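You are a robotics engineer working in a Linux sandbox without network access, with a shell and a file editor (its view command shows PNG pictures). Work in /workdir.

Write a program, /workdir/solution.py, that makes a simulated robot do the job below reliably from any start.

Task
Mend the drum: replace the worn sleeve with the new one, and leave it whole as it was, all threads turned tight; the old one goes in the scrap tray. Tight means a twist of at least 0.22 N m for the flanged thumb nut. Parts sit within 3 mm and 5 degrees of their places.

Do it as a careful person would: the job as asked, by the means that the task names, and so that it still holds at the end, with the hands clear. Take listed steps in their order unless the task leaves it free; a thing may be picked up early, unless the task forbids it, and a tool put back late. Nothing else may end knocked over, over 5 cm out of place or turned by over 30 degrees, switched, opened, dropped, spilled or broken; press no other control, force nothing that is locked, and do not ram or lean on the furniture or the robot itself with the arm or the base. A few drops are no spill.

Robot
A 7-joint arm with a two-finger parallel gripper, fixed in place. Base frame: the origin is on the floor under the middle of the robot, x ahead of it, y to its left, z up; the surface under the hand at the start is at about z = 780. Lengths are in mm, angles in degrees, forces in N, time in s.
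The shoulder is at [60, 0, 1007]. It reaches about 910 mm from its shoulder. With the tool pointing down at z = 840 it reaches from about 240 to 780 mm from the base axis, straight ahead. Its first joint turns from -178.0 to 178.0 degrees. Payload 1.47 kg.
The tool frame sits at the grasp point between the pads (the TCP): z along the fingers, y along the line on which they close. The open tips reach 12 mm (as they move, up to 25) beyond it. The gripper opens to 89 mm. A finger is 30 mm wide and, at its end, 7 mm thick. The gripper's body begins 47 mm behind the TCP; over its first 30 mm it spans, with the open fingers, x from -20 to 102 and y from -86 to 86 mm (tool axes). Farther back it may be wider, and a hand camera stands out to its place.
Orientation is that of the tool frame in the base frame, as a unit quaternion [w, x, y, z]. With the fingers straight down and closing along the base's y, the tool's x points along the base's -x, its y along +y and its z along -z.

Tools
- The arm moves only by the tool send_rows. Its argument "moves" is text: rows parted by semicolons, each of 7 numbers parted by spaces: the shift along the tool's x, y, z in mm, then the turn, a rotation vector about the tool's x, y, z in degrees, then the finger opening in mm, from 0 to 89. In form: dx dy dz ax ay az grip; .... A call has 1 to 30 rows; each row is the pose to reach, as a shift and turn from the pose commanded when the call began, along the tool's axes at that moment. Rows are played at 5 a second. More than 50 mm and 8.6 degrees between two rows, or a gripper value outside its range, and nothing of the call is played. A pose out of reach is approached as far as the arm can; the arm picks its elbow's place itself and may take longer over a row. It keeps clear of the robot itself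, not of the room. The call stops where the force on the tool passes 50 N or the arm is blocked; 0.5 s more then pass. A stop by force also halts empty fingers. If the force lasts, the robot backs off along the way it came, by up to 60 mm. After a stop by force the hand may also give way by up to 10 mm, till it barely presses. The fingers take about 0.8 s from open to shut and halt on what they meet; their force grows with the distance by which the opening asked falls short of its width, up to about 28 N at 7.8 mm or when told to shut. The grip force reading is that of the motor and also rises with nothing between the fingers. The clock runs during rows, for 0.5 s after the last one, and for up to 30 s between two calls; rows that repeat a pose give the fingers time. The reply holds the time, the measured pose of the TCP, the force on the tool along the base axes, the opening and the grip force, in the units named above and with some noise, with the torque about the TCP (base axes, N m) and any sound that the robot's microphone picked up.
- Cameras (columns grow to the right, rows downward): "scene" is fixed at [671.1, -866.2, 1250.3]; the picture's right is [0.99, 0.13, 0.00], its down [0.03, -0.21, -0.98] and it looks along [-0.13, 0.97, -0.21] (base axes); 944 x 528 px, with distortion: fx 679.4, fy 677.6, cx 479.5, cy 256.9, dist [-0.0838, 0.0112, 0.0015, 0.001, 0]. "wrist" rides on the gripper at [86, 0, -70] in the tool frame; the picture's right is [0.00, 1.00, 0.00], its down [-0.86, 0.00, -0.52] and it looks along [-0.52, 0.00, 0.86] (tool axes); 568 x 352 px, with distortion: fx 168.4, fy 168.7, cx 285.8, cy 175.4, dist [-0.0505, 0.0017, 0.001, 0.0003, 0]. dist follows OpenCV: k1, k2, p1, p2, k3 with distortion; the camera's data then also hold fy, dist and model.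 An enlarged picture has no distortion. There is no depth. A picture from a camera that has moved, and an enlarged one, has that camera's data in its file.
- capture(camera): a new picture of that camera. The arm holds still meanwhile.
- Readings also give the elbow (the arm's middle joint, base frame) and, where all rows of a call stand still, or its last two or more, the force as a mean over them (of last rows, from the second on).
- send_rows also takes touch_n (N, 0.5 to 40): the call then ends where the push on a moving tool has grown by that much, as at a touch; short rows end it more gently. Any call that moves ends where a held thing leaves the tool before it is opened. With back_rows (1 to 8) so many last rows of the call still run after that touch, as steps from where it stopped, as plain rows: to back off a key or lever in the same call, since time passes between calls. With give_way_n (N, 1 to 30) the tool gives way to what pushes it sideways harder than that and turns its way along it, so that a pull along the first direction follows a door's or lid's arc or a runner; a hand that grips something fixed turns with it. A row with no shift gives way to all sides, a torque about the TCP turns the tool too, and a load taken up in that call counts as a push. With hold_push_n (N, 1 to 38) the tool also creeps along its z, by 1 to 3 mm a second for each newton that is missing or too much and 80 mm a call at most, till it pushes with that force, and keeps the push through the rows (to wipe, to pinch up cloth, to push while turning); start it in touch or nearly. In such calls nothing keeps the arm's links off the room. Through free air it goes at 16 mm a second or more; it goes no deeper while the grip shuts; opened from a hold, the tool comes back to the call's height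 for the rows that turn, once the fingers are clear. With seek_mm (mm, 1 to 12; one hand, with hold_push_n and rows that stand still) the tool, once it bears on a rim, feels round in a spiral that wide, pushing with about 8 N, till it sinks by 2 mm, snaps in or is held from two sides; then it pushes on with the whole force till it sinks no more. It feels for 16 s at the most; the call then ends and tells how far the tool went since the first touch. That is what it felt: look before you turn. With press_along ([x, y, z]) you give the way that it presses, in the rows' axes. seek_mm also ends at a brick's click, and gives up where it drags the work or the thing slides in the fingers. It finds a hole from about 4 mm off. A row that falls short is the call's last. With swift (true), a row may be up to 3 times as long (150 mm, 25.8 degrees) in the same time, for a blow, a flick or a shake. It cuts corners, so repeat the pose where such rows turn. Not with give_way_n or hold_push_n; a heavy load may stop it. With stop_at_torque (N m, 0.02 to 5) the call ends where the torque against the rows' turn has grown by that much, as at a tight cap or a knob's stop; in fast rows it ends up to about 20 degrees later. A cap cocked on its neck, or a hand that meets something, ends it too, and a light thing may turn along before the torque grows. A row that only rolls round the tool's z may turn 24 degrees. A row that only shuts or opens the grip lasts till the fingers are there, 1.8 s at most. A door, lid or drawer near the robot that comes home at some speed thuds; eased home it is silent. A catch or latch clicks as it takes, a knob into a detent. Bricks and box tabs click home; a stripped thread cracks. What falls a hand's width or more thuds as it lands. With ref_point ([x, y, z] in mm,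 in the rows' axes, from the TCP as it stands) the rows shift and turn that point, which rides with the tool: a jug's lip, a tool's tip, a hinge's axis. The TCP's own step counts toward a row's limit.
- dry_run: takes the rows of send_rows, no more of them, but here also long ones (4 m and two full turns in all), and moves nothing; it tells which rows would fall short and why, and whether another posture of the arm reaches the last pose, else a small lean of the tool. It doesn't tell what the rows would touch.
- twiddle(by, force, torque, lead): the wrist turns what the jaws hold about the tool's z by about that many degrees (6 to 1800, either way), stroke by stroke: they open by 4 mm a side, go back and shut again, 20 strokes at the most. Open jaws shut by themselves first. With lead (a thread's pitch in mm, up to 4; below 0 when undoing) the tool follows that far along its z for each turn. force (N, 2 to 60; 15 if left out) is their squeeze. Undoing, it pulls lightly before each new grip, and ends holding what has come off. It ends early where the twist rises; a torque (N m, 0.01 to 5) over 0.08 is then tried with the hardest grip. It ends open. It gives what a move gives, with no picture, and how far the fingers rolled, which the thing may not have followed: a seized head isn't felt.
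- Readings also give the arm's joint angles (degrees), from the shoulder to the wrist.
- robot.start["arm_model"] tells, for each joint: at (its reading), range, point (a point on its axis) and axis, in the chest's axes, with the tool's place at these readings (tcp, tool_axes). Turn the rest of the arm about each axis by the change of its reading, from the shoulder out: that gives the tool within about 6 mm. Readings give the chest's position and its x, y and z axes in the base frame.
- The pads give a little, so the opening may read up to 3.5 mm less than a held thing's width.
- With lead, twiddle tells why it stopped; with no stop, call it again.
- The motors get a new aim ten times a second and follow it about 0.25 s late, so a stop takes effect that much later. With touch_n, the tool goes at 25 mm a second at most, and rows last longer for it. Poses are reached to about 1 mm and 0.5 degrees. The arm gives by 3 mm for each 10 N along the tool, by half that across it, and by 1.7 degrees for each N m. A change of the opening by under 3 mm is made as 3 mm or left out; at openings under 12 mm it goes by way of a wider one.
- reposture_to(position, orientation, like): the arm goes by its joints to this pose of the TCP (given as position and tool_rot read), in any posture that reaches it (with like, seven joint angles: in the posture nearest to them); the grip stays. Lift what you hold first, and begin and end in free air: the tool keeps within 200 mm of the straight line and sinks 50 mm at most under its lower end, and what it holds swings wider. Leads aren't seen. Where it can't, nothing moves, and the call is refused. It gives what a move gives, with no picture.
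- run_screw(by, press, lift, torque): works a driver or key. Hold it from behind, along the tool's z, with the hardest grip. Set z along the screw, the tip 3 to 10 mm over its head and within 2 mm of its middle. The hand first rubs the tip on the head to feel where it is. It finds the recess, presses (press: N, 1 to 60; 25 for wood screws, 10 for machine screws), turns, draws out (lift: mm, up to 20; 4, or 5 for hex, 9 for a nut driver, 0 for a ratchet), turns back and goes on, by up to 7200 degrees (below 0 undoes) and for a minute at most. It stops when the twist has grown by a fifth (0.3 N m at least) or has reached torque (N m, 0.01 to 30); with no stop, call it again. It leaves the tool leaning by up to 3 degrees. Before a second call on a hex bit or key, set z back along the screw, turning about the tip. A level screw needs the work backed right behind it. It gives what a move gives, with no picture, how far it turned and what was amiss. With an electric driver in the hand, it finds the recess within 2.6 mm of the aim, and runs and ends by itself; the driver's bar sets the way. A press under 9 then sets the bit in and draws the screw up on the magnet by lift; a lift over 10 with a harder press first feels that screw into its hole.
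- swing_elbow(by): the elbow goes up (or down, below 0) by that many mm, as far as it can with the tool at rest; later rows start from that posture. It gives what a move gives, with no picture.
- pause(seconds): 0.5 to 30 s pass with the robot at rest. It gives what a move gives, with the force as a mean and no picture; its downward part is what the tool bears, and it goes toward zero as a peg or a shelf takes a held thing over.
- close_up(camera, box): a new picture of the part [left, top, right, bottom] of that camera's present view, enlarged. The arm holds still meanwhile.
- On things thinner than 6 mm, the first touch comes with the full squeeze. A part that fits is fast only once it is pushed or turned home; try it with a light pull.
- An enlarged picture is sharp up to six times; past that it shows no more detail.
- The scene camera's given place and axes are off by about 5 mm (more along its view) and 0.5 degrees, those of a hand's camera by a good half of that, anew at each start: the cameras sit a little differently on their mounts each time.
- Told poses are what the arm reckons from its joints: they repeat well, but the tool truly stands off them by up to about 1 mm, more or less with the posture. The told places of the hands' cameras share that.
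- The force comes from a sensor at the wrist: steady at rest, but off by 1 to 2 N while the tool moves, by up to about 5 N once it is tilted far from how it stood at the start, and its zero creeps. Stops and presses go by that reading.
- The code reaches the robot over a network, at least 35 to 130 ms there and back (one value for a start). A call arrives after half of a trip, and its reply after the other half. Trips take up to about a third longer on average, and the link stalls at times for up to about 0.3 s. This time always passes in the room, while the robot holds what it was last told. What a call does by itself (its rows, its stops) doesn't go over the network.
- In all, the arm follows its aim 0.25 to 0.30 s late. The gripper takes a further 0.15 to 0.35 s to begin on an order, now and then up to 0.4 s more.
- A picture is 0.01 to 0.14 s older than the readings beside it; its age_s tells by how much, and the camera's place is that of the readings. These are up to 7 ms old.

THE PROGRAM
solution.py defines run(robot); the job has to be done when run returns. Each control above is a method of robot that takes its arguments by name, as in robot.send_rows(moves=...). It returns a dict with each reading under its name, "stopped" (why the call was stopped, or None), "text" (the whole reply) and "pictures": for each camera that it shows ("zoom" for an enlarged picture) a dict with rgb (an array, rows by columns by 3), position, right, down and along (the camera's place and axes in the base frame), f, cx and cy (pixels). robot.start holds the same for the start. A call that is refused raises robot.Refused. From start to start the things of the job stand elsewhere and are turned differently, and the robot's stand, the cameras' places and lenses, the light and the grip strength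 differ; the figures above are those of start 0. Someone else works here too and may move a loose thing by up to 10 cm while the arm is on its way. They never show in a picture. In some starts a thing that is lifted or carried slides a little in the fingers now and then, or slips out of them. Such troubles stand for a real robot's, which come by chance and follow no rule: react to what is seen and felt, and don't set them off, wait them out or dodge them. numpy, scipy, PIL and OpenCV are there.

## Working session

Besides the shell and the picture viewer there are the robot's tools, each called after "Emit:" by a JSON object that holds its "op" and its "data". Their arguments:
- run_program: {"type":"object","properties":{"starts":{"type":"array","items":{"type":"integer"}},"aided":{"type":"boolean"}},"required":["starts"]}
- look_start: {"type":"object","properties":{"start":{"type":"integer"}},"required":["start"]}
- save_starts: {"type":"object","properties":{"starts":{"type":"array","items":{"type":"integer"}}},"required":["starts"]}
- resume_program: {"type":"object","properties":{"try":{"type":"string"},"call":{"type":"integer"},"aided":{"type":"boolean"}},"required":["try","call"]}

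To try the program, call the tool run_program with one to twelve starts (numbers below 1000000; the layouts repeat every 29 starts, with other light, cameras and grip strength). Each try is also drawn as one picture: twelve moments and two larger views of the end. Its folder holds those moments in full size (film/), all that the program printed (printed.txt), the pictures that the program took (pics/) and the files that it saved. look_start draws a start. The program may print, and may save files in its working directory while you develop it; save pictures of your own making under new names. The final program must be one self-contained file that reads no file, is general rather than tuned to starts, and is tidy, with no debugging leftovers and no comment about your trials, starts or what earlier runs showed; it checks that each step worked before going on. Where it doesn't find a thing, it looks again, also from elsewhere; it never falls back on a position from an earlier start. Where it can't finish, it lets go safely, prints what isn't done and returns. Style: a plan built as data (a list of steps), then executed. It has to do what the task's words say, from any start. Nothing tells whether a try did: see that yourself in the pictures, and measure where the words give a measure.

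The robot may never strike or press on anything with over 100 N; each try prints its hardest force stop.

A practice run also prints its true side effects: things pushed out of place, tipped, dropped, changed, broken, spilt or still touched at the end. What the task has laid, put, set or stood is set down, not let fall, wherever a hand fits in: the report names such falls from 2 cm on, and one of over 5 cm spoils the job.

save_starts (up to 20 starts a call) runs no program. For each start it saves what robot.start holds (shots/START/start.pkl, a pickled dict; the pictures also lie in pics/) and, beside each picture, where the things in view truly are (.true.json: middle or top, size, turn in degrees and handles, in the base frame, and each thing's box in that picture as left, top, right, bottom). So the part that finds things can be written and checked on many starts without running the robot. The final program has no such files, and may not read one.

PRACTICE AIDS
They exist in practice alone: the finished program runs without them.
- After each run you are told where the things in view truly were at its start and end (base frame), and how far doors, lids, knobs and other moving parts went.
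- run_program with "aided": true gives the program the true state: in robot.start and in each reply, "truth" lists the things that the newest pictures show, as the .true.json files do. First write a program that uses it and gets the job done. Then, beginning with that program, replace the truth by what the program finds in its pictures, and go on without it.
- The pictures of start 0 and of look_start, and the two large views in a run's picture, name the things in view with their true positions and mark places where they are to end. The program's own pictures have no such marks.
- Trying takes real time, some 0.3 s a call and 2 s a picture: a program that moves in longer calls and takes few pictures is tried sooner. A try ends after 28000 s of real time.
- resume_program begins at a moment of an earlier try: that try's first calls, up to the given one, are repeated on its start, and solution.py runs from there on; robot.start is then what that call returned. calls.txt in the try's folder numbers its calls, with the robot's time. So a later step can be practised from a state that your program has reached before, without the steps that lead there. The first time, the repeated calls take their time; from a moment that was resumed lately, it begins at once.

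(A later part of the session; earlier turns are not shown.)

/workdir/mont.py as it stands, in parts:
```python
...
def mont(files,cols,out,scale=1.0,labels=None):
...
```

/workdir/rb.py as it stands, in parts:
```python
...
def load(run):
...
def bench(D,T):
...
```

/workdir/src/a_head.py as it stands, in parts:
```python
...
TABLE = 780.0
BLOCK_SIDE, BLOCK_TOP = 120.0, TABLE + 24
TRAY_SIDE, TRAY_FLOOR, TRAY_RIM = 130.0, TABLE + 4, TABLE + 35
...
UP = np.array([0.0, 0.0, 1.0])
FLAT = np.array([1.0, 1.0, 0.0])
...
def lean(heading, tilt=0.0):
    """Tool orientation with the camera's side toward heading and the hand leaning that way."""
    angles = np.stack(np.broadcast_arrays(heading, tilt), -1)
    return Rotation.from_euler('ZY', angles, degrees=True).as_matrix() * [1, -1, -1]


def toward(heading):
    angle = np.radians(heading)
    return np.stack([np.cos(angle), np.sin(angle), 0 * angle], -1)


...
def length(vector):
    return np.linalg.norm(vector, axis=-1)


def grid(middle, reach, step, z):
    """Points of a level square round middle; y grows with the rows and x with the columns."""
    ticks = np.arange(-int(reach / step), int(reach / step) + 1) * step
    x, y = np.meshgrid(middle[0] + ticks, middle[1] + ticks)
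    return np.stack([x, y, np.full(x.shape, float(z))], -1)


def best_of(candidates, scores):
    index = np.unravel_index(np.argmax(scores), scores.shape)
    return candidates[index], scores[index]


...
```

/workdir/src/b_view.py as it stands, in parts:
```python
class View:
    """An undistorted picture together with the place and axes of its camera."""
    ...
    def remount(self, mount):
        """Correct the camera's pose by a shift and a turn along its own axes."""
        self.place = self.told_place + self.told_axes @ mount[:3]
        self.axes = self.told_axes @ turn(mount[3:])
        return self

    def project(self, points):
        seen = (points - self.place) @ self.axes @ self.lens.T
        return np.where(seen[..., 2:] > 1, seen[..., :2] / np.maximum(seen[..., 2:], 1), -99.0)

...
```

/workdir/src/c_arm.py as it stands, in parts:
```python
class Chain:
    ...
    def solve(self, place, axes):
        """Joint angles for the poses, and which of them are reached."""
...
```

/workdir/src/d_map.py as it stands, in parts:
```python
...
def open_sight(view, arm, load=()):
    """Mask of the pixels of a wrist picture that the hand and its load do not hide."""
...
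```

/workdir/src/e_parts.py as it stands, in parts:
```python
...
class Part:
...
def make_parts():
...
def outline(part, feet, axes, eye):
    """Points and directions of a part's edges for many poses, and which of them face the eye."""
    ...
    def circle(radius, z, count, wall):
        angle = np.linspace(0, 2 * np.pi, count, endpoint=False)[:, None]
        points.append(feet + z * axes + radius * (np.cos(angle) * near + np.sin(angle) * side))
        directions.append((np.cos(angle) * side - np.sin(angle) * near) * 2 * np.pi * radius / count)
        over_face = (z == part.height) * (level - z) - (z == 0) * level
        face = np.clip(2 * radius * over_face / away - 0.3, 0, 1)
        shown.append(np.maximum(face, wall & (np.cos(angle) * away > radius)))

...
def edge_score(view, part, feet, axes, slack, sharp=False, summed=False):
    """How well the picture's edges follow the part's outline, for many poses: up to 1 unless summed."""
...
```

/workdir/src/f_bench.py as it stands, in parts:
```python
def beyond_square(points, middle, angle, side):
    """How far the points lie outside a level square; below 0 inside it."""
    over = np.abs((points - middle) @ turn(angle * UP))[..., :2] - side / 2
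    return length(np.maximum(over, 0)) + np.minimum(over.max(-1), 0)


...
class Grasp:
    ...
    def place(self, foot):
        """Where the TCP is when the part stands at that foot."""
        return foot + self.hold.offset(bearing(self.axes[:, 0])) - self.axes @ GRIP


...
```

```bash
cd /workdir && sed -n 420,540p src/g_job.py; cat src/z_dev.py; cat x3.py; cat rb.py; cat lib.py; cat ed.py; cat lg.sh; ls runs* 2>/dev/null | tail -30; ls
```

```text
                self.check_grip()
                arm.ease(self.unloaded)
                if done:
                    break
            else:
                return False
        for push in (3, 6):
            arm.go_level(rest - 7 - foot, 1.2, touch_n=push)
            self.check_grip()
            if arm.place[2] + foot < rest + 1.5:
                break
        return -5 < arm.place[2] + foot - rest < 3

    def screw_down(self, nut):
        """Run the nut down its thread and tighten it, to well over the twist that is asked for."""
        reserve = 1.8
        for count in range(1, 21):
            near_end = count * self.STROKE > 360 * THREAD / PITCH - 90
            ran_free = self.stroke(1, step=12 if near_end else 23.5, stop_at_torque=0.15)
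            self.wind_back(nut, 1)
            if not ran_free:
                if self.tighten(nut, reserve * TIGHT):
                    return True
                reserve = max(reserve - 0.1, 1.2)
                self.wind_back(nut, 1)
            self.close_on(nut)
        return False

    def tighten(self, nut, needed):
        """Turn in small steps. True once the nut stands the twist again in a fresh grip without giving way."""
        arm = self.arm
        idle = self.twist()
        for grip in range(8):
            if self.swing() < -90:
                self.wind_back(nut, 1)
            self.close_on(nut)
            for step in range(22):
                arm.roll(2.5)
                if arm.torque[2] - idle > TIGHT and self.twist() - idle > needed:
                    break
            else:
                return False
            if grip and step < 4:
                return True
            arm.set_opening(2 * nut.radius + 11)
            arm.roll(-5)
        return False

    def twist(self):
        """The torque about the vertical, as the mean of a few readings."""
        readings = []
        for _ in range(4):
            self.arm.move(self.arm.aim)
            readings.append(self.arm.torque[2])
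        return np.mean(readings)

    # Steps

    def lay_aside(self, name):
        self.fetch(name)
        self.put_aside()

    def scrap(self, name):
        part = self.fetch(name)
        self.find_tray()
        self.set_down(lambda: self.bench.tray_grasp(part, self.hold), 'scrap tray')

    def fit(self, name):
        part = self.fetch(name)
        self.thread(part)
        self.bench.mount(part, self.bench.stack_top())
        self.let_go()

    def screw_on(self, name):
        nut = self.fetch(name)
        self.thread(nut)
        self.bench.mount(nut, self.bench.stack_top())
        try:
            if not self.screw_down(nut):
                raise Trouble('the nut does not get tight')
        finally:
            self.let_go()

    def withdraw(self):
        arm = self.arm
        self.rise()
        arm.move(arm.aim + 90 * (UP - toward(bearing(arm.aim - self.shoulder))))


PLAN = [
    (Job.find_drum,), (Job.survey,),
    (Job.lay_aside, 'nut'), (Job.lay_aside, 'yellow sleeve'), (Job.lay_aside, 'upper ring'),
    (Job.lay_aside, 'blue sleeve'), (Job.lay_aside, 'lower ring'), (Job.scrap, 'worn sleeve'),
    (Job.fit, 'new sleeve'), (Job.fit, 'lower ring'), (Job.fit, 'blue sleeve'),
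    (Job.fit, 'upper ring'), (Job.fit, 'yellow sleeve'), (Job.screw_on, 'nut'),
]


def run(robot):
    job = Job(robot)
    for number, (step, *arguments) in enumerate(PLAN):
        for _ in range(8):
            try:
                job.check_grip()
                step(job, *arguments)
                break
            except Trouble as trouble:
                reason = trouble
        else:
            print('Not done:', reason)
            break
    job.withdraw()


import pickle, traceback, functools, time
_run = run
_L = dict(f=None, depth=0, clock=0, shots=[], job=None, truth=[], calls=0, stack=[])
def _fmt(x):
    if isinstance(x, Part): return x.name
    if isinstance(x, Grasp): return 'G(%s h%.0f room%.0f c%.0f)' % (_fmt(x.foot) + _fmt(x.hold), bearing(x.axes[:, 0]), x.room, x.cost)
    if isinstance(x, Hold): return 'H%.1f/%.1f/%.1f' % (x.tilt, x.level, x.aside)
    if isinstance(x, np.ndarray):
        if x.shape == (3, 3): return 'h%.0f/t%.0f' % (bearing(x[:, 0]), np.degrees(np.arcsin(-x[2, 0])))
        return '[' + ' '.join('%.1f' % v if abs(x).max() > 1.01 else '%.2f' % v for v in x) + ']' if x.ndim == 1 and len(x) < 9 else '..'
    if isinstance(x, (float, np.floating)): return '%.2f' % x
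    if isinstance(x, (tuple, list)): return '(' + ' '.join(map(_fmt, x)) + ')' if len(x) < 7 else '..'
    if x is None or isinstance(x, (str, int, bool, np.bool_, np.integer)): return str(x)
    return '.'
def _log(*a):
    print('%6.1f #%d %s%s' % (_L['clock'], _L['calls'], ' ' * _L['depth'], ' '.join(map(_fmt, a))), file=_L['f'], flush=True)
def _wrap(fn, enter=True):
    @functools.wraps(fn)
    def w(*a, **k):
        if enter: _log('>' + fn.__name__, *a[1:])
        _L['depth'] += 1; _L['stack'].append(fn.__name__)
        try: r = fn(*a, **k)
        except Trouble as e:
            if not getattr(e, 'told', 0): e.told = 1; _log('TROUBLE', str(e)); _L['troubles'].append('%d %s' % (_L['clock'], str(e)[:70]))
            raise
        finally: _L['depth'] -= 1; _L['stack'].pop()
        if fn.__name__ == 'note_hold': _log(a[0].hold)
        if r is not None or not enter: _log('<' + fn.__name__, *[x for x in a if isinstance(x, Part)], r)
        return r
    return w
def _save(d): pickle.dump(d, _L['pk']); _L['pk'].flush()
class _Robot:
    def __init__(s, r): s._r = r; s.start = r.start; s.Refused = r.Refused
    def __getattr__(s, n):
        def call(**k):
            if _L['clock'] > _LIMIT: raise SystemError('time limit')
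            r = getattr(s._r, n)(**k); _L['calls'] += 1
            _L['clock'] = r.get('clock', _L['clock'])
            if 'position' in r:
                _log('.', n[:4], len(k.get('moves', '').split(';')), *['%s=%s' % (a[:5], b) for a, b in k.items() if a in ('touch_n', 'stop_at_torque')], np.array(r['position']), 'F', np.array(r.get('mean force') or r['ft_force']) + 0., 'T%.2f w%.1f' % (r['wrist_torque'][2], r['gripper_width']), 'j3=%d' % r['joint angles'][2], (r['stopped'] or ''.join('        SHORT ' + str(v) for a, v in r.items() if 'reach' in a)).replace('the force on the tool changed by as much as was asked', 'touch').split(';')[0][8:], *[str(v) for a, v in r.items() if 'sound' in a or 'heard' in a])
            for cam, p in r.get('pictures', {}).items():
                j = _L['job']; a = j.arm
                T = [t for t in r.get('truth', []) if 'centre' in t]
                _L['shots'].append(_save(dict(tag='/'.join(_L['stack']), pic=p, truth=r.get('truth'), place=a.place, axes=a.axes, width=a.width, mount=j.eye.mount, held=j.held and j.held.name, clock=_L['clock'])))
                T = [t for t in T if t['name'].split()[-1] in ('sleeve', 'ring', 'nut', 'block')]
                if _L['stack'][-1:] in (['has_slid'], ['pick_up']): T = sorted(T, key=lambda t: length((np.array(t['centre']) - a.place) * [1, 1, .5]))[:1]
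                else: T = [t for t in T if t['name'] == 'arbor block']
                _log('PIC', len(_L['shots']) - 1, cam, *['%s %s tilt%s hand%s' % (t['name'], t['centre'], t['tilt'], _fmt((np.array(t['centre']) - a.place) @ a.axes)) for t in T])
            return r
        return call
for _n, _f in list(vars(Job).items()):
    if callable(_f) and _n not in ('__init__', 'swing', 'load', 'check_grip', 'rise', 'travel', 'close_on', 'descend', 'stroke', 'wind_back'): setattr(Job, _n, _wrap(_f))
PLAN = [(getattr(Job, s[0].__name__), *s[1:]) for s in PLAN]
locate_in_hand = _wrap(locate_in_hand, False)
locate, find_square, Eye.calibrate = _wrap(locate, False), _wrap(find_square, False), _wrap(Eye.calibrate, False)
_init = Job.__init__
def _init2(s, r): _init(s, r); _L['job'] = s
Job.__init__ = _init2
_LIMIT = 1500
def run(robot):
    import resource
    _L.update(f=open('log.txt', 'w'), pk=open('shots.pkl', 'wb'), shots=[], troubles=[], clock=0, calls=0)
    _save(dict(start=robot.start))
    try: _run(_Robot(robot))
    except Exception: print(traceback.format_exc()[-500:]); _log(traceback.format_exc())
    j = _L['job']; _log('mount', j.eye.mount, 'cpu', time.process_time(), 'MB', resource.getrusage(0).ru_maxrss // 1024)
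    if _L['troubles']: print(len(_L['troubles']), _L['troubles'][:4])
    _save(dict(relief=j.bench.relief and j.bench.relief.__dict__, mount=j.eye.mount))

def _run(robot):
    job = Job(robot); arm = job.arm; B = job.bench
    def tries(f, *a):
        for _ in range(4):
            try: return f(*a)
            except Trouble: pass
    tries(job.find_drum); tries(job.survey)
    rng = np.random.default_rng(int(abs(B.arbor[0]) * 10)); out = []
    for name in ['new sleeve', 'nut', 'yellow sleeve', 'upper ring', 'blue sleeve', 'lower ring', 'worn sleeve']:
        part = B.parts[name]
        try: job.fetch(name)
        except Trouble:
            if part.axis is not None: tries(job.fetch, name)
        if not job.held: continue
        g = B.free_spot(part, job.hold, job.swing()); here = arm.aim
        odd = rng.random() < (0.8 if name == 'nut' else 0.4)
        try:
            job.hover(g, 'x')
            if odd: arm.move(arm.aim + 20 * UP, lean(bearing(arm.aim_axes[:, 0]), -20 if job.hold.tilt else -45))
            v = (here - arm.aim) * FLAT; v *= rng.uniform(0.3, 1) * min(1, 160 / length(v))
            job.held = None; arm.opening = part.opening
            arm.move(arm.aim + v, step=rng.uniform(15, 45))
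        except Trouble: pass
        at = at_height(arm.place, TABLE); part.foot = at
        arm.opening = 89; arm.move(arm.aim, rest=8)
        _L['stack'].append('drop ' + name)
        job.look_from_above(at, 150)
        T = [t for t in robot.capture(camera='wrist')['truth'] if t['name'].split()[-1] == name.split()[-1] and ('sleeve' not in name or t['name'] == name)
             and all(length((np.array(t['centre']) - p.middle)) > 12 for p in B.parts.values() if p.axis is not None)]
        if T:
            t = T[0]; c = np.array(t['centre'])
            out.append('%s%s d%d z%d t%d' % (name[:3], '*' * odd, length((c - at) * FLAT), t['foot_top_z'][0] - 780, t['tilt']))
            _L['stack'][-1] += ' at %d %d %d' % tuple(c)
            job.look_from_above(at_height(c, TABLE) + rng.uniform(-70, 70, 3) * FLAT, 150); job.look_from_above(c, 45, 12)
            part.foot, part.axis = at_height(c, t['foot_top_z'][0]), UP
        else: out.append(name[:3] + ' gone')
        _L['stack'].pop()
    print(*out, sep='; ')
from lib import *
from m2 import draw
def load(run):
    f=open(f'runs/{run}/shots.pkl','rb'); D=dict(shots=[])
    while f.peek(1):
        d=pickle.load(f)
        if 'tag' in d: D['shots'].append(d)
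        else: D.update(d)
    T={}
    for s in D['shots']:
        for t in s['truth'] or []: T[(t['name'],tuple(t.get('centre',t.get('top'))))]=t
    return D,list(T.values())
def view(D,k):
    s=D['shots'][k]; return View(s['pic']).remount(s['mount'])
def bench(D,T):
    B=Bench(Chain(D['start'])); tr={t['name']:t for t in T[::-1]}
    B.set_arbor(where(T,'arbor block')[0]); B.block_turn=tr['arbor block']['yaw']
    n=[k for k in tr if k.startswith('scrap')][0]
    B.tray=at_height(where(T,n)[0],TRAY_RIM); B.tray_turn=tr[n]['yaw']
    N=B.parts['new sleeve']; N.foot=where(T,'new sleeve')[0]-16*UP; N.axis=UP
    R=Relief.__new__(Relief); R.__dict__=D['relief']; B.set_relief(R)
    return B
import glob,pickle,time,sys,os
for f in sorted(glob.glob('/workdir/src/[a-y]*.py')): exec(compile(open(f).read(),f,'exec'))
from mont import mont
from lay import truth
np.set_printoptions(precision=2,suppress=True,linewidth=200)
def where(T,name): return [np.array(t.get('centre',t.get('top'))) for t in T if t['name']==name]
def edit(f,*pairs):
    s=open(f).read()
    for a,b in pairs:
        if isinstance(a,tuple):
            i=s.index(a[0]); j=s.index(a[1],i) if a[1] else len(s); s=s[:i]+b+s[j:]
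        else:
            assert s.count(a)==1,(f,a,s.count(a)); s=s.replace(a,b)
    open(f,'w').write(s)
#!/bin/bash
# lg.sh run from to
awk -v a=$2 -v b=$3 '$1+0>=a && $1+0<=b' /workdir/runs/$1/log.txt | sed -E 's/ +/ /g; s/\. send //; s/ j3=-?[0-9]+//; s/(\.[0-9])0([] ])/\1\2/g; s/ zoom//; s/ tilt0//' | grep -v -E '>(fetch|sight_part|sight_arbor|has_slid|note_hold|take|put_aside|look_from)|<(sight_part|go_to_arbor|fetch|sight_arbor|look_from)|arbor block.*hand' | cut -c1-${4:-150}
014_start2
015_start0
015_start11
015_start2
016_start0
016_start11
016_start2
016_start4
017_start2
017_start4
018_start0
018_start11
018_start2
018_start4
019_start0
019_start11
019_start2
019_start4
020_start2
020_start4
021_start13
021_start14
021_start15
021_start16
021_start17
021_start24
021_start25
021_start26
021_start27
021_start28
__pycache__
base.py
build.sh
c1.py
c2.py
e1.py
e2.py
e3.py
ed.py
h1.py
h2.py
h3.py
hv.py
k1.py
k2.py
k3.py
kin.py
lay.py
lg.sh
lib.py
m1.py
m2.py
mont.py
p1.py
p2.py
p3.py
pics
rb.py
runs
shots
solution.py
src
src_old1
start0
summ.py
t1.py
t2.py
t3.py
t4.py
t5.py
t6.py
t7.py
v
x1.py
x2.py
x3.py
```

```bash
cd /workdir && ls runs | sed 's/_start/ /' | awk '{a[$1]=a[$1]" "$2} END{for(k in a) print k, a[k]}' | sort; grep -H -i "slipped\|left" runs/0{0,1}*/log.txt runs/020*/log.txt | cut -c1-200 | head -60
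```

```text
003  0
004  0
005  0
006  0 1 2 3 4 5
007  0 29 58
008  0 1 10 11 2 3 4 5 6 7 8 9
009  12 13 14 15 16 17 18 19 20 21 22 23
010  11 7
011  0 1 10 11 12 2 3 4 5 6 8 9
012  11 2
013  11 2
014  11 2
015  0 11 2
016  0 11 2 4
017  2 4
018  0 11 2 4
019  0 11 2 4
020  2 4
021  13 14 15 16 17 24 25 26 27 28
runs/011_start11/log.txt:1120.1 #573     . send 21 [702.9 70.6 1030.4] F [0.20 -0.10 -0.60] T0.01 w0.0 j3=-1 in row 6: the held thing left the tool
runs/011_start11/log.txt:1120.1 #573     TROUBLE the arm was stopped on its way: stopped in row 6: the held thing left the tool; the commanded pose is now the measured one
runs/011_start12/log.txt: 266.6 #131    . send 21 touch=6 [530.7 538.5 926.9] F [0.10 -0.20 0.00] T0.01 w28.5 j3=17 in row 16: the held thing left the tool thud
runs/011_start12/log.txt: 266.6 #131    TROUBLE the upper ring slipped out of the fingers
runs/011_start3/log.txt: 250.0 #131    . send 18 touch=7 [532.7 355.4 976.3] F [0.40 -0.50 0.00] T-0.02 w28.4 j3=-9 in row 13: the held thing left the tool
runs/011_start3/log.txt: 250.0 #131    TROUBLE the upper ring slipped out of the fingers
runs/011_start9/log.txt: 188.0 #96    . send 21 touch=6 [11.1 -615.5 932.4] F [0.10 0.20 0.30] T0.01 w22.1 j3=5 in row 15: the held thing left the tool thud
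runs/011_start9/log.txt: 188.0 #96    TROUBLE the nut slipped out of the fingers
runs/011_start9/log.txt: 252.4 #126     . send 5 [29.7 -518.4 1003.4] F [0.00 -0.10 0.50] T0.02 w38.1 j3=-15 in row 5: the held thing left the tool thud
runs/011_start9/log.txt: 252.4 #126     TROUBLE the arm was stopped on its way: stopped in row 5: the held thing left the tool; the commanded pose is now the measured one
runs/020_start4/log.txt: 251.8 #132   . send 9 [656.0 99.2 990.9] F [0.20 0.40 -0.10] T0.00 w22.4 j3=14 in row 9: the held thing left the tool thud
runs/020_start4/log.txt: 255.8 #135    TROUBLE the nut slipped out of the fingers
```

```bash
cd /workdir && for r in runs/021*; do echo $r; cat $r/printed.txt | head -5; done; cat m2.py | head -30; du -sh runs; df -h . | tail -1
```

```text
runs/021_start13
new* d84 z-10 t90; nut* d108 z0 t0; yel d37 z-10 t90; upp d29 z0 t0; blu d128 z0 t180; low gone; wor gone
runs/021_start14
new d6 z0 t0; nut* d225 z0 t0; yel d30 z17 t90; upp gone; blu gone; low gone; wor gone
1 ['92 the new sleeve slipped out of the fingers']
runs/021_start15
new d47 z-10 t90; nut* d82 z0 t0; yel d365 z-47 t95; upp d11 z0 t0; blu* d2095 z-780 t90; low* d175 z0 t0; wor d59 z-7 t90
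runs/021_start16
new* d53 z0 t180; nut* d101 z-11 t106; yel* d82 z-7 t90; upp d21 z0 t0; blu* d144 z-10 t90; low d87 z0 t180; wor* d1122 z-780 t0
1 ['14 the arm was stopped on its way: out of reach, approached as far as the']
runs/021_start17
new d175 z0 t180; nut d41 z0 t0; yel gone; upp gone; blu gone; low gone; wor gone
runs/021_start24
new d71 z0 t180; nut* d260 z0 t180; yel* d699 z-780 t0; upp gone; blu gone; low gone; wor gone
runs/021_start25
new d299 z0 t0; nut* d84 z0 t0; yel* d249 z0 t90; upp d60 z0 t180; blu d63 z-3 t18; low* d157 z0 t0; wor* d98 z0 t180
runs/021_start26
new* d204 z-7 t90; nut d7 z-11 t106; yel d228 z-7 t90; upp* d172 z-6 t90; blu* d256 z-10 t90; low d90 z0 t0; wor* d113 z0 t0
runs/021_start27
new d116 z-10 t90; nut* d144 z0 t180; yel gone; upp gone; blu gone; low gone; wor gone
runs/021_start28
new d159 z0 t90; nut d36 z0 t180; yel d108 z-7 t90; upp d26 z0 t0; blu* d237 z0 t90; low d25 z0 t0; wor* d388 z-47 t90
1 ['86 the fingers did not get the new sleeve']
from lib import *
from types import SimpleNamespace as NS
def load(f):
    D=pickle.load(open(f,'rb')); V=[]
    for v in D['views']:
        w=View(v['pic']); w.sight=open_sight(w,NS(width=89,axes=v['axes'],place=v['place'])); w.tag=v['tag']; V.append(w)
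    T={}
    for v in D['views']:
        for t in v['truth']: T[(t['name'],tuple(t.get('centre',t.get('top'))))]=t
    return D,V,list(T.values())
def draw(R,T,k=2):
    im=cv2.applyColorMap(np.clip((R.height+50)/340*255,0,255).astype(np.uint8),cv2.COLORMAP_TURBO); im[R.table&(R.height<18)]=255
    im=cv2.resize(im,None,fx=k,fy=k,interpolation=cv2.INTER_NEAREST)
    for t in T:
        a=np.radians(t['yaw']);M=np.array([[np.cos(a),-np.sin(a)],[np.sin(a),np.cos(a)]])
        P=np.array([[1,1],[1,-1],[-1,-1],[-1,1]])*np.array(t['size'][:2])/2@M.T+t.get('centre',t.get('top'))[:2]
        cv2.polylines(im,[np.round(((P-R.cells[0,0,:2])/5+.5)*k).astype(np.int32)],True,(0,0,0),1)
    return im
if __name__=='__main__':
  ims=[]
  for f in sorted(glob.glob(f'runs/{sys.argv[1]}_*/survey.pkl')):
    D,V,T=load(f); t=time.time()
    P=[(V[k],V[k+1]) for k in range(13) if k!=6]; P+=[p[::-1] for p in P]
    R=Relief(P,where(T,'arbor block')[0]); print('%.1f'%(time.time()-t),end=' ')
    ims.append(draw(R,T))
  mont(ims,4,'v/a.png',0.9)
2.5G	runs
/dev/vda        252G  4.0G   78G   5% /
```

```bash
cd /workdir && cp -r src src_old2 && cat > d0.py <<'E'
from rb import *
import collections
S=[]
for r in sorted(glob.glob('runs/021*')):
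    D,T=load(r[5:]); B=bench(D,T)
    by=collections.OrderedDict()
    for k,s in enumerate(D['shots']):
        if s['tag'].startswith('drop'):
            t=s['tag'].split('/')[0][5:]; name=t.split(' at ')[0]
            e=by.setdefault(name,dict(run=r[5:],name=name,shots=[],c=None,arbor=B.arbor,block_turn=B.block_turn,tray=B.tray,tray_turn=B.tray_turn))
            if ' at ' in t: e['c']=np.array(t.split(' at ')[1].split(),float)
            if 'look_from' in s['tag']: e['shots'].append(s)
    for e in by.values():
        if e['c'] is not None:
            tt=[t for t in e['shots'][-1]['truth'] or [] if 'centre' in t and length(np.array(t['centre'])-e['c'])<30 and t['name'].split()[-1]==e['name'].split()[-1]]
            e['t']=tt[0] if tt else None
        else: e['t']=None
        print(len(S),e['run'],e['name'],len(e['shots']),e['c'],e['t'] and (e['t']['centre'],e['t']['tilt'],e['t']['yaw'],e['t']['size']))
        S.append(e)
pickle.dump(S,open('drops.pkl','wb'))
print(S[0]['t'])
E
python3 d0.py | grep -v "None None"
```

```text
0 021_start13 new sleeve 3 [ 311. -610.  804.] ([311.0, -610.0, 804.0], 90, 91.0, [50.0, 48.0, 32.0])
1 021_start13 nut 3 [ 284. -396.  790.] ([284.0, -396.0, 790.0], 0, 64.0, [42.0, 40.0, 20.0])
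2 021_start13 yellow sleeve 3 [ 296. -523.  804.] ([296.0, -523.0, 804.0], 90, -133.0, [50.0, 48.0, 32.0])
3 021_start13 upper ring 3 [ 290. -465.  786.] ([290.0, -465.0, 786.0], 0, 179.0, [40.0, 38.0, 12.0])
4 021_start13 blue sleeve 3 [ 228. -522.  796.] ([228.0, -522.0, 796.0], 180, 124.0, [50.0, 48.0, 32.0])
7 021_start14 new sleeve 3 [644.   1. 796.] ([644.0, 1.0, 796.0], 0, -12.0, [50.0, 48.0, 32.0])
8 021_start14 nut 3 [358. 242. 790.] ([358.0, 242.0, 790.0], 0, 90.0, [42.0, 40.0, 20.0])
9 021_start14 yellow sleeve 3 [612. 108. 828.] ([612.0, 108.0, 828.0], 90, -55.0, [50.0, 48.0, 32.0])
14 021_start15 new sleeve 3 [519. -84. 804.] ([519.0, -84.0, 804.0], 90, 143.0, [50.0, 48.0, 32.0])
15 021_start15 nut 3 [439. 191. 790.] ([439.0, 191.0, 790.0], 0, 154.0, [42.0, 40.0, 20.0])
16 021_start15 yellow sleeve 2 [163. -42. 764.] ([163.0, -42.0, 764.0], 95, -168.0, [50.0, 48.0, 32.0])
17 021_start15 upper ring 3 [422.  24. 786.] ([422.0, 24.0, 786.0], 0, -123.0, [40.0, 38.0, 12.0])
19 021_start15 lower ring 3 [591. 313. 786.] ([591.0, 313.0, 786.0], 0, -34.0, [40.0, 38.0, 12.0])
20 021_start15 worn sleeve 3 [463. 270. 804.] ([463.0, 270.0, 804.0], 90, -98.0, [50.0, 48.0, 32.0])
21 021_start16 new sleeve 3 [ 304. -488.  796.] ([304.0, -488.0, 796.0], 180, -172.0, [50.0, 48.0, 32.0])
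22 021_start16 nut 3 [ 290. -418.  798.] ([290.0, -418.0, 798.0], 106, -143.0, [42.0, 40.0, 20.0])
23 021_start16 yellow sleeve 3 [ 255. -509.  804.] ([255.0, -509.0, 804.0], 90, 133.0, [50.0, 48.0, 32.0])
24 021_start16 upper ring 3 [ 207. -487.  786.] ([207.0, -487.0, 786.0], 0, -85.0, [40.0, 38.0, 12.0])
25 021_start16 blue sleeve 3 [ 429. -336.  804.] ([429.0, -336.0, 804.0], 90, 138.0, [50.0, 48.0, 32.0])
26 021_start16 lower ring 3 [ 344. -359.  786.] ([344.0, -359.0, 786.0], 180, 34.0, [40.0, 38.0, 12.0])
27 021_start16 worn sleeve 3 [638. 527.  16.] ([638.0, 527.0, 16.0], 0, 7.0, [50.0, 48.0, 32.0])
28 021_start17 new sleeve 3 [702.  22. 796.] ([702.0, 22.0, 796.0], 180, 54.0, [50.0, 48.0, 32.0])
29 021_start17 nut 3 [584. 269. 790.] ([584.0, 269.0, 790.0], 0, -44.0, [42.0, 40.0, 20.0])
35 021_start24 new sleeve 3 [490. -12. 796.] ([490.0, -12.0, 796.0], 180, -131.0, [50.0, 48.0, 32.0])
36 021_start24 nut 3 [414. 353. 790.] ([414.0, 353.0, 790.0], 180, -15.0, [42.0, 40.0, 20.0])
37 021_start24 yellow sleeve 3 [767. 676.  16.] ([767.0, 676.0, 16.0], 0, 126.0, [50.0, 48.0, 32.0])
42 021_start25 new sleeve 3 [310. 141. 796.] ([310.0, 141.0, 796.0], 0, -177.0, [50.0, 48.0, 32.0])
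43 021_start25 nut 3 [679. 131. 790.] ([679.0, 131.0, 790.0], 0, 38.0, [42.0, 40.0, 20.0])
44 021_start25 yellow sleeve 3 [358. 105. 804.] ([358.0, 105.0, 804.0], 90, 16.0, [50.0, 48.0, 32.0])
45 021_start25 upper ring 3 [583. 102. 786.] ([583.0, 102.0, 786.0], 180, 28.0, [40.0, 38.0, 12.0])
46 021_start25 blue sleeve 3 [568. 100. 802.] ([568.0, 100.0, 802.0], 18, -168.0, [50.0, 48.0, 32.0])
47 021_start25 lower ring 3 [657.  -6. 786.] ([657.0, -6.0, 786.0], 0, -166.0, [40.0, 38.0, 12.0])
48 021_start25 worn sleeve 3 [522.  72. 796.] ([522.0, 72.0, 796.0], 180, 159.0, [50.0, 48.0, 32.0])
49 021_start26 new sleeve 3 [629. -75. 804.] ([629.0, -75.0, 804.0], 90, -45.0, [50.0, 48.0, 32.0])
50 021_start26 nut 3 [683. 122. 798.] ([683.0, 122.0, 798.0], 106, 164.0, [42.0, 40.0, 20.0])
51 021_start26 yellow sleeve 3 [414. 213. 804.] ([414.0, 213.0, 804.0], 90, -132.0, [50.0, 48.0, 32.0])
52 021_start26 upper ring 3 [571.   0. 799.] ([571.0, 0.0, 799.0], 90, -101.0, [40.0, 38.0, 12.0])
53 021_start26 blue sleeve 3 [396. 147. 804.] ([396.0, 147.0, 804.0], 90, -152.0, [50.0, 48.0, 32.0])
54 021_start26 lower ring 3 [577. 156. 786.] ([577.0, 156.0, 786.0], 0, -64.0, [40.0, 38.0, 12.0])
55 021_start26 worn sleeve 3 [520. 233. 796.] ([520.0, 233.0, 796.0], 0, -1.0, [50.0, 48.0, 32.0])
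56 021_start27 new sleeve 3 [386. 614. 804.] ([386.0, 614.0, 804.0], 90, 122.0, [50.0, 48.0, 32.0])
57 021_start27 nut 3 [ 75. 578. 790.] ([75.0, 578.0, 790.0], 180, 64.0, [42.0, 40.0, 20.0])
63 021_start28 new sleeve 3 [570. 105. 804.] ([570.0, 105.0, 804.0], 90, -78.0, [50.0, 48.0, 32.0])
64 021_start28 nut 3 [414. 430. 790.] ([414.0, 430.0, 790.0], 180, -72.0, [42.0, 40.0, 20.0])
65 021_start28 yellow sleeve 3 [662. 336. 804.] ([662.0, 336.0, 804.0], 90, -89.0, [50.0, 48.0, 32.0])
66 021_start28 upper ring 3 [499. 256. 786.] ([499.0, 256.0, 786.0], 0, -16.0, [40.0, 38.0, 12.0])
67 021_start28 blue sleeve 3 [425.  75. 804.] ([425.0, 75.0, 804.0], 90, 70.0, [50.0, 48.0, 32.0])
68 021_start28 lower ring 3 [453. 237. 786.] ([453.0, 237.0, 786.0], 0, -56.0, [40.0, 38.0, 12.0])
69 021_start28 worn sleeve 3 [118. 154. 764.] ([118.0, 154.0, 764.0], 90, -134.0, [50.0, 48.0, 32.0])
{'name': 'new sleeve', 'centre': [311.0, -610.0, 804.0], 'size': [50.0, 48.0, 32.0], 'yaw': 91.0, 'tilt': 90, 'foot_top_z': [770.0, 838.0]}
```

```bash
cd /workdir && cat > d1.py <<'E'
from rb import *
from types import SimpleNamespace as NS
S=pickle.load(open('drops.pkl','rb')); P=make_parts()
def rise(part,axes):
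    az=np.asarray(axes)[...,2]
    return np.max([r*np.sqrt(np.maximum(1-az**2,0))+(part.height/2-z)*az for r,z in part.rims],0)
def vw(s):
    v=View(s['pic']).remount(s['mount']); v.sight=open_sight(v,NS(width=s['width'],axes=s['axes'],place=s['place'])); return v
def ground(e,p):
    return np.select([beyond_square(p,e['arbor'],e['block_turn'],BLOCK_SIDE)<0,beyond_square(p,e['tray'],e['tray_turn'],TRAY_SIDE)<0],[BLOCK_TOP,TRAY_FLOOR],TABLE)
def rest_axes(part):
    if part.name=='nut': return np.vstack([UP,-UP,-lean(np.arange(0,360,20),106)[:,:,2]])
    return np.vstack([UP,toward(np.arange(0,180,15))])
if __name__=='__main__':
  slack=float(sys.argv[1]); step=float(sys.argv[2])
  for i,e in enumerate(S):
    if not e['t'] or e['c'][2]<775: continue
    part=P[e['name']]; v=vw(e['shots'][1]); c=e['c']; t=time.time()
    mid=v.place+v.axes@np.linalg.solve(v.lens,[v.rgb.shape[1]/2,v.rgb.shape[0]/2,1]); mid=v.place+(mid-v.place)*(TABLE-v.place[2])/(mid-v.place)[2]
    pl=grid(mid,150,step,TABLE).reshape(-1,3); pl[:,2]=ground(e,pl)
    others=[o['c'] for o in S[:i] if o['run']==e['run'] and o['c'] is not None]+[e['arbor']]
    for o in others: pl=pl[length((pl-o)*FLAT)>(30 if length((o-c)*FLAT)>35 else 0)]
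    A=rest_axes(part)
    sc=np.array([edge_score(v,part,pl+rise(part,a)*UP-part.height/2*a,a,slack) for a in A])
    near=length((pl-c)*FLAT)<8; far=length((pl-c)*FLAT)>35
    b=sc.max(0); k=sc[:,near].max(1).argmax() if near.any() else 0
    print(i,e['name'],e['t']['tilt'],'true %.2f tip %d false %.2f'%(b[near].max(initial=0),np.degrees(np.arccos(A[k][2])),b[far].max()),pl[far][b[far].argmax()].round(),v.rgb.shape[:2],'%.1fs'%(time.time()-t))
E
python3 d1.py 1.5 4
```

```text
0 new sleeve 90 true 0.90 tip 90 false 0.59 [ 228. -713.  780.] (351, 568) 1.9s
1 nut 0 true 0.75 tip 180 false 0.53 [ 446. -283.  780.] (351, 568) 5.1s
2 yellow sleeve 90 true 0.89 tip 90 false 0.45 [ 425. -617.  780.] (351, 568) 1.7s
3 upper ring 0 true 0.91 tip 0 false 0.59 [ 132. -527.  780.] (351, 568) 3.1s
4 blue sleeve 180 true 0.84 tip 0 false 0.51 [  79. -648.  780.] (351, 568) 1.6s
7 new sleeve 0 true 0.89 tip 0 false 0.64 [688. 136. 804.] (351, 568) 1.8s
8 nut 0 true 0.79 tip 0 false 0.67 [327. 157. 780.] (351, 568) 5.1s
9 yellow sleeve 90 true 0.86 tip 90 false 0.58 [673. 232. 780.] (351, 568) 1.7s
14 new sleeve 90 true 0.69 tip 90 false 0.52 [ 526. -136.  780.] (351, 568) 1.8s
15 nut 0 true 0.79 tip 0 false 0.52 [588. 379. 780.] (351, 568) 4.7s
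17 upper ring 0 true 0.85 tip 0 false 0.56 [348. 168. 780.] (351, 568) 2.9s
19 lower ring 0 true 0.94 tip 0 false 0.69 [630. 404. 780.] (351, 568) 3.2s
20 worn sleeve 90 true 0.72 tip 90 false 0.57 [552. 399. 784.] (351, 568) 1.7s
21 new sleeve 180 true 0.90 tip 0 false 0.51 [ 366. -559.  780.] (351, 568) 1.7s
22 nut 106 true 0.51 tip 180 false 0.52 [ 253. -218.  780.] (351, 568) 5.4s
23 yellow sleeve 90 true 0.67 tip 90 false 0.46 [ 198. -540.  780.] (351, 568) 1.6s
24 upper ring 0 true 0.86 tip 0 false 0.53 [ 204. -540.  780.] (351, 568) 2.9s
25 blue sleeve 90 true 0.81 tip 90 false 0.50 [ 521. -318.  780.] (351, 568) 1.7s
26 lower ring 180 true 0.89 tip 0 false 0.52 [ 279. -468.  780.] (351, 568) 2.8s
28 new sleeve 180 true 0.91 tip 0 false 0.56 [927. -82. 780.] (351, 568) 1.7s
29 nut 0 true 0.78 tip 180 false 0.64 [590. 444. 780.] (351, 568) 5.0s
35 new sleeve 180 true 0.77 tip 0 false 0.67 [ 500. -226.  780.] (351, 568) 1.8s
36 nut 180 true 0.82 tip 180 false 0.59 [453. 454. 780.] (351, 568) 5.3s
42 new sleeve 0 true 0.79 tip 0 false 0.49 [529. 207. 780.] (351, 568) 1.9s
43 nut 0 true 0.75 tip 0 false 0.65 [786.  12. 780.] (351, 568) 5.2s
44 yellow sleeve 90 true 0.76 tip 90 false 0.54 [435. 176. 780.] (351, 568) 1.7s
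45 upper ring 180 true 0.89 tip 0 false 0.74 [456. 223. 780.] (351, 568) 2.9s
46 blue sleeve 18 true 0.71 tip 0 false 0.66 [597. 143. 804.] (351, 568) 1.7s
47 lower ring 0 true 0.87 tip 0 false 0.61 [648.  72. 780.] (351, 568) 3.3s
48 worn sleeve 180 true 0.87 tip 0 false 0.63 [619. 128. 804.] (351, 568) 1.7s
49 new sleeve 90 true 0.85 tip 90 false 0.55 [ 497. -154.  780.] (351, 568) 1.8s
50 nut 106 true 0.67 tip 106 false 0.58 [810. 283. 780.] (351, 568) 5.1s
51 yellow sleeve 90 true 0.80 tip 90 false 0.56 [486. 277. 780.] (351, 568) 1.8s
52 upper ring 90 true 0.67 tip 90 false 0.66 [519. -28. 780.] (351, 568) 3.0s
53 blue sleeve 90 true 0.79 tip 90 false 0.56 [486. 282. 780.] (351, 568) 1.7s
54 lower ring 0 true 0.91 tip 0 false 0.79 [735. 326. 780.] (351, 568) 3.0s
55 worn sleeve 0 true 0.89 tip 0 false 0.55 [539. 295. 780.] (351, 568) 1.6s
56 new sleeve 90 true 0.84 tip 90 false 0.58 [526. 578. 780.] (351, 568) 1.8s
57 nut 180 true 0.81 tip 180 false 0.58 [221. 457. 780.] (351, 568) 5.5s
63 new sleeve 90 true 0.89 tip 90 false 0.58 [737.  39. 780.] (351, 568) 1.9s
64 nut 180 true 0.82 tip 180 false 0.67 [317. 575. 780.] (351, 568) 5.4s
65 yellow sleeve 90 true 0.86 tip 90 false 0.61 [494. 346. 804.] (351, 568) 1.7s
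66 upper ring 0 true 0.91 tip 0 false 0.66 [309. 375. 780.] (351, 568) 3.3s
67 blue sleeve 90 true 0.77 tip 90 false 0.50 [321.  66. 780.] (351, 568) 1.8s
68 lower ring 0 true 0.87 tip 0 false 0.56 [495. 310. 780.] (351, 568) 3.0s
```

```bash
cd /workdir && cat > d2.py <<'E'
from d1 import *
def unit(v): return v/length(v)[...,None]
def fit_pose(views,part,middle,axis,rng=np.random.default_rng(0)):
    ray=unit(views[0].place-middle)
    for scale in np.geomspace(1,0.06,9):
        noise=rng.normal(size=(300,7))*scale; noise[0]=0
        middles=middle+3*noise[:,:3]+8*noise[:,3:4]*ray
        axes=unit(axis+0.25*noise[:,4:])
        feet=middles-part.height/2*axes
        sc=np.mean([edge_score(v,part,feet,axes,max(1.5*scale,0.5)) for v in views],0)
        k=sc.argmax(); middle,axis=middles[k],axes[k]
    return middle,axis,sc[k]
def overlay(v,part,middle,axis,size=260):
    im=v.rgb[...,::-1].copy()
    p,d,sh=outline(part,(middle-part.height/2*axis)[None],axis,v.place)
    c=v.project(middle); r=42*v.lens[0,0]/length(middle-v.place); k=size/2/r
    im=cv2.warpAffine(im,np.array([[k,0,size/2-k*c[0]],[0,k,size/2-k*c[1]]]),(size,size),flags=cv2.INTER_CUBIC)
    for q in v.project(p[0][sh[0]>.3]): cv2.circle(im,tuple(np.round((q-c)*k+size/2).astype(int).tolist()),1,(0,255,0),-1)
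    return im
if __name__=='__main__':
  ims=[];L=[]
  for i,e in enumerate(S):
    if not e['t'] or e['c'][2]<775: continue
    part=P[e['name']]; V=[vw(s) for s in e['shots'][::-1]][:2]; c=e['c']; t=time.time()
    pl=grid(c+[1,1,0],12,3,TABLE).reshape(-1,3); pl[:,2]=ground(e,pl)
    A=rest_axes(part)
    cand=[(*best_of(pl+rise(part,a)*UP,np.mean([edge_score(v,part,pl+rise(part,a)*UP-part.height/2*a,a,1.5) for v in V],0)),a) for a in A]
    cand.sort(key=lambda x:-x[1])
    F=sorted([fit_pose(V,part,m,a) for m,s,a in cand[:4]],key=lambda x:-x[2])
    m,a,s=F[0]
    print(i,e['name'],e['t']['tilt'],(m-c).round(1),' '.join('%d:%.2f'%(np.degrees(np.arccos(f[1][2])),f[2]) for f in F),'base %d'%length(V[0].place-V[1].place),'%.1fs'%(time.time()-t))
    if e['name']=='nut' or e['t']['tilt']%180: ims.append(overlay(V[0],part,m,a)); L.append(str(i))
  mont(ims,7,'v/a.png',1,L)
E
python3 d2.py
```

```text
0 new sleeve 90 [ 3.3  0.3 -0.9] 83:0.93 83:0.93 96:0.92 89:0.43 base 43 1.1s
1 nut 0 [ 1.6 -2.3 -6.4] 167:0.81 152:0.77 8:0.77 127:0.64 base 17 1.5s
2 yellow sleeve 90 [ 3.5 -1.6 -1.2] 96:0.96 96:0.96 96:0.96 15:0.44 base 40 1.0s
3 upper ring 0 [ 2.1 -0.   2.1] 15:0.96 15:0.96 163:0.96 161:0.96 base 78 1.4s
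4 blue sleeve 180 [0.2 0.8 1.8] 0:0.95 53:0.58 52:0.58 90:0.48 base 86 1.0s
7 new sleeve 0 [ 0.6  5.3 -3. ] 13:0.96 129:0.54 103:0.53 92:0.47 base 55 1.1s
8 nut 0 [  0.2  -1.5 -12.3] 168:0.78 145:0.78 145:0.78 7:0.77 base 105 1.6s
9 yellow sleeve 90 [ 0.2  1.6 -0.4] 90:0.97 90:0.97 90:0.97 24:0.41 base 119 1.0s
14 new sleeve 90 [ 0.3  3.7 -1.4] 84:0.90 88:0.87 91:0.37 13:0.35 base 38 1.1s
15 nut 0 [-0.5  1.3  3.9] 4:0.78 152:0.76 152:0.76 151:0.76 base 88 1.6s
17 upper ring 0 [-0.3  1.5  2. ] 8:0.87 171:0.87 171:0.87 171:0.87 base 153 1.6s
19 lower ring 0 [-0.5  1.2  3.3] 14:0.97 80:0.61 81:0.61 98:0.59 base 86 1.5s
20 worn sleeve 90 [-1.2  1.2  2.3] 90:0.87 89:0.87 89:0.87 84:0.46 base 82 1.2s
21 new sleeve 180 [ 6.5  0.6 -2.5] 18:0.96 73:0.51 74:0.51 92:0.46 base 6 1.2s
22 nut 106 [ 1.2 -0.2 -0.2] 103:0.64 104:0.64 150:0.49 100:0.40 base 98 1.6s
23 yellow sleeve 90 [-2.4 -2.8 -3.9] 99:0.82 99:0.82 105:0.62 91:0.34 base 38 1.1s
24 upper ring 0 [0.6 0.5 2.7] 15:0.94 15:0.94 16:0.94 15:0.94 base 118 1.4s
25 blue sleeve 90 [-1.4 -1.1 -3.6] 95:0.89 95:0.89 83:0.45 3:0.32 base 25 1.1s
26 lower ring 180 [ 1.   2.  -1.2] 11:0.95 166:0.95 164:0.95 98:0.51 base 46 1.4s
28 new sleeve 180 [-3.  -1.8 -7.9] 7:0.97 52:0.60 76:0.55 93:0.52 base 30 1.2s
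29 nut 0 [-2.1 -0.6 -8. ] 167:0.81 167:0.81 4:0.81 150:0.79 base 73 1.7s
35 new sleeve 180 [-1.   0.1 -1.6] 1:0.92 126:0.56 126:0.55 87:0.43 base 116 1.1s
36 nut 180 [ 0.5 -1.5 -2.3] 170:0.92 170:0.92 162:0.86 23:0.65 base 71 1.7s
42 new sleeve 0 [-0.   0.6 -0.9] 2:0.93 65:0.45 65:0.45 108:0.43 base 273 1.2s
43 nut 0 [  0.2  -0.3 -10.8] 171:0.82 153:0.80 2:0.79 154:0.79 base 13 1.7s
44 yellow sleeve 90 [ 0.3 -0.1  0.4] 90:0.84 90:0.84 90:0.84 100:0.41 base 78 1.3s
45 upper ring 180 [ 0.5 -1.2  6.1] 4:0.95 153:0.89 78:0.60 78:0.60 base 26 1.5s
46 blue sleeve 18 [-0.2 -1.   3. ] 17:0.93 75:0.50 75:0.50 78:0.48 base 103 1.2s
47 lower ring 0 [1.  0.5 2.4] 16:0.96 161:0.96 161:0.96 161:0.96 base 101 1.6s
48 worn sleeve 180 [ 1.4  1.4 -1.1] 9:0.96 176:0.95 126:0.58 107:0.54 base 93 1.1s
49 new sleeve 90 [ 0.4 -0.5  1.2] 90:0.91 90:0.91 89:0.91 25:0.47 base 216 1.1s
50 nut 106 [ 0.4 -0.1  1. ] 105:0.79 171:0.53 1:0.50 144:0.50 base 49 1.7s
51 yellow sleeve 90 [ 0.3  1.8 -1.9] 90:0.92 90:0.92 74:0.86 27:0.50 base 36 1.2s
52 upper ring 90 [  2.6   1.8 -10.9] 90:0.83 89:0.83 89:0.83 90:0.83 base 7 1.6s
53 blue sleeve 90 [-1.6  3.2 -3.6] 81:0.90 81:0.90 81:0.90 58:0.44 base 63 1.2s
54 lower ring 0 [ 0.9  2.1 -2.3] 162:0.97 8:0.97 162:0.97 144:0.79 base 42 1.6s
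55 worn sleeve 0 [ 1.2  1.7 -3.1] 1:0.97 178:0.97 147:0.83 90:0.60 base 45 1.2s
56 new sleeve 90 [0.2 0.  0.3] 89:0.92 89:0.92 89:0.92 28:0.39 base 42 1.2s
57 nut 180 [-1.7 -0.5  2.6] 174:0.87 161:0.86 153:0.85 12:0.75 base 31 1.6s
63 new sleeve 90 [ 0.7  0.1 -1.1] 87:0.96 87:0.96 87:0.96 85:0.39 base 36 1.1s
64 nut 180 [-1.5 -0.1  1.5] 172:0.87 160:0.86 148:0.85 26:0.67 base 108 1.7s
65 yellow sleeve 90 [ 0.3 -0.2  1.1] 89:0.92 89:0.92 91:0.92 33:0.37 base 145 1.1s
66 upper ring 0 [-0.3  0.2  2.4] 8:0.97 8:0.97 163:0.97 168:0.97 base 23 1.5s
67 blue sleeve 90 [-0.9  0.3 -1. ] 85:0.93 85:0.93 94:0.93 5:0.35 base 113 1.1s
68 lower ring 0 [-0.6  0.1 -0.3] 166:0.96 165:0.96 166:0.96 16:0.96 base 67 1.6s
```

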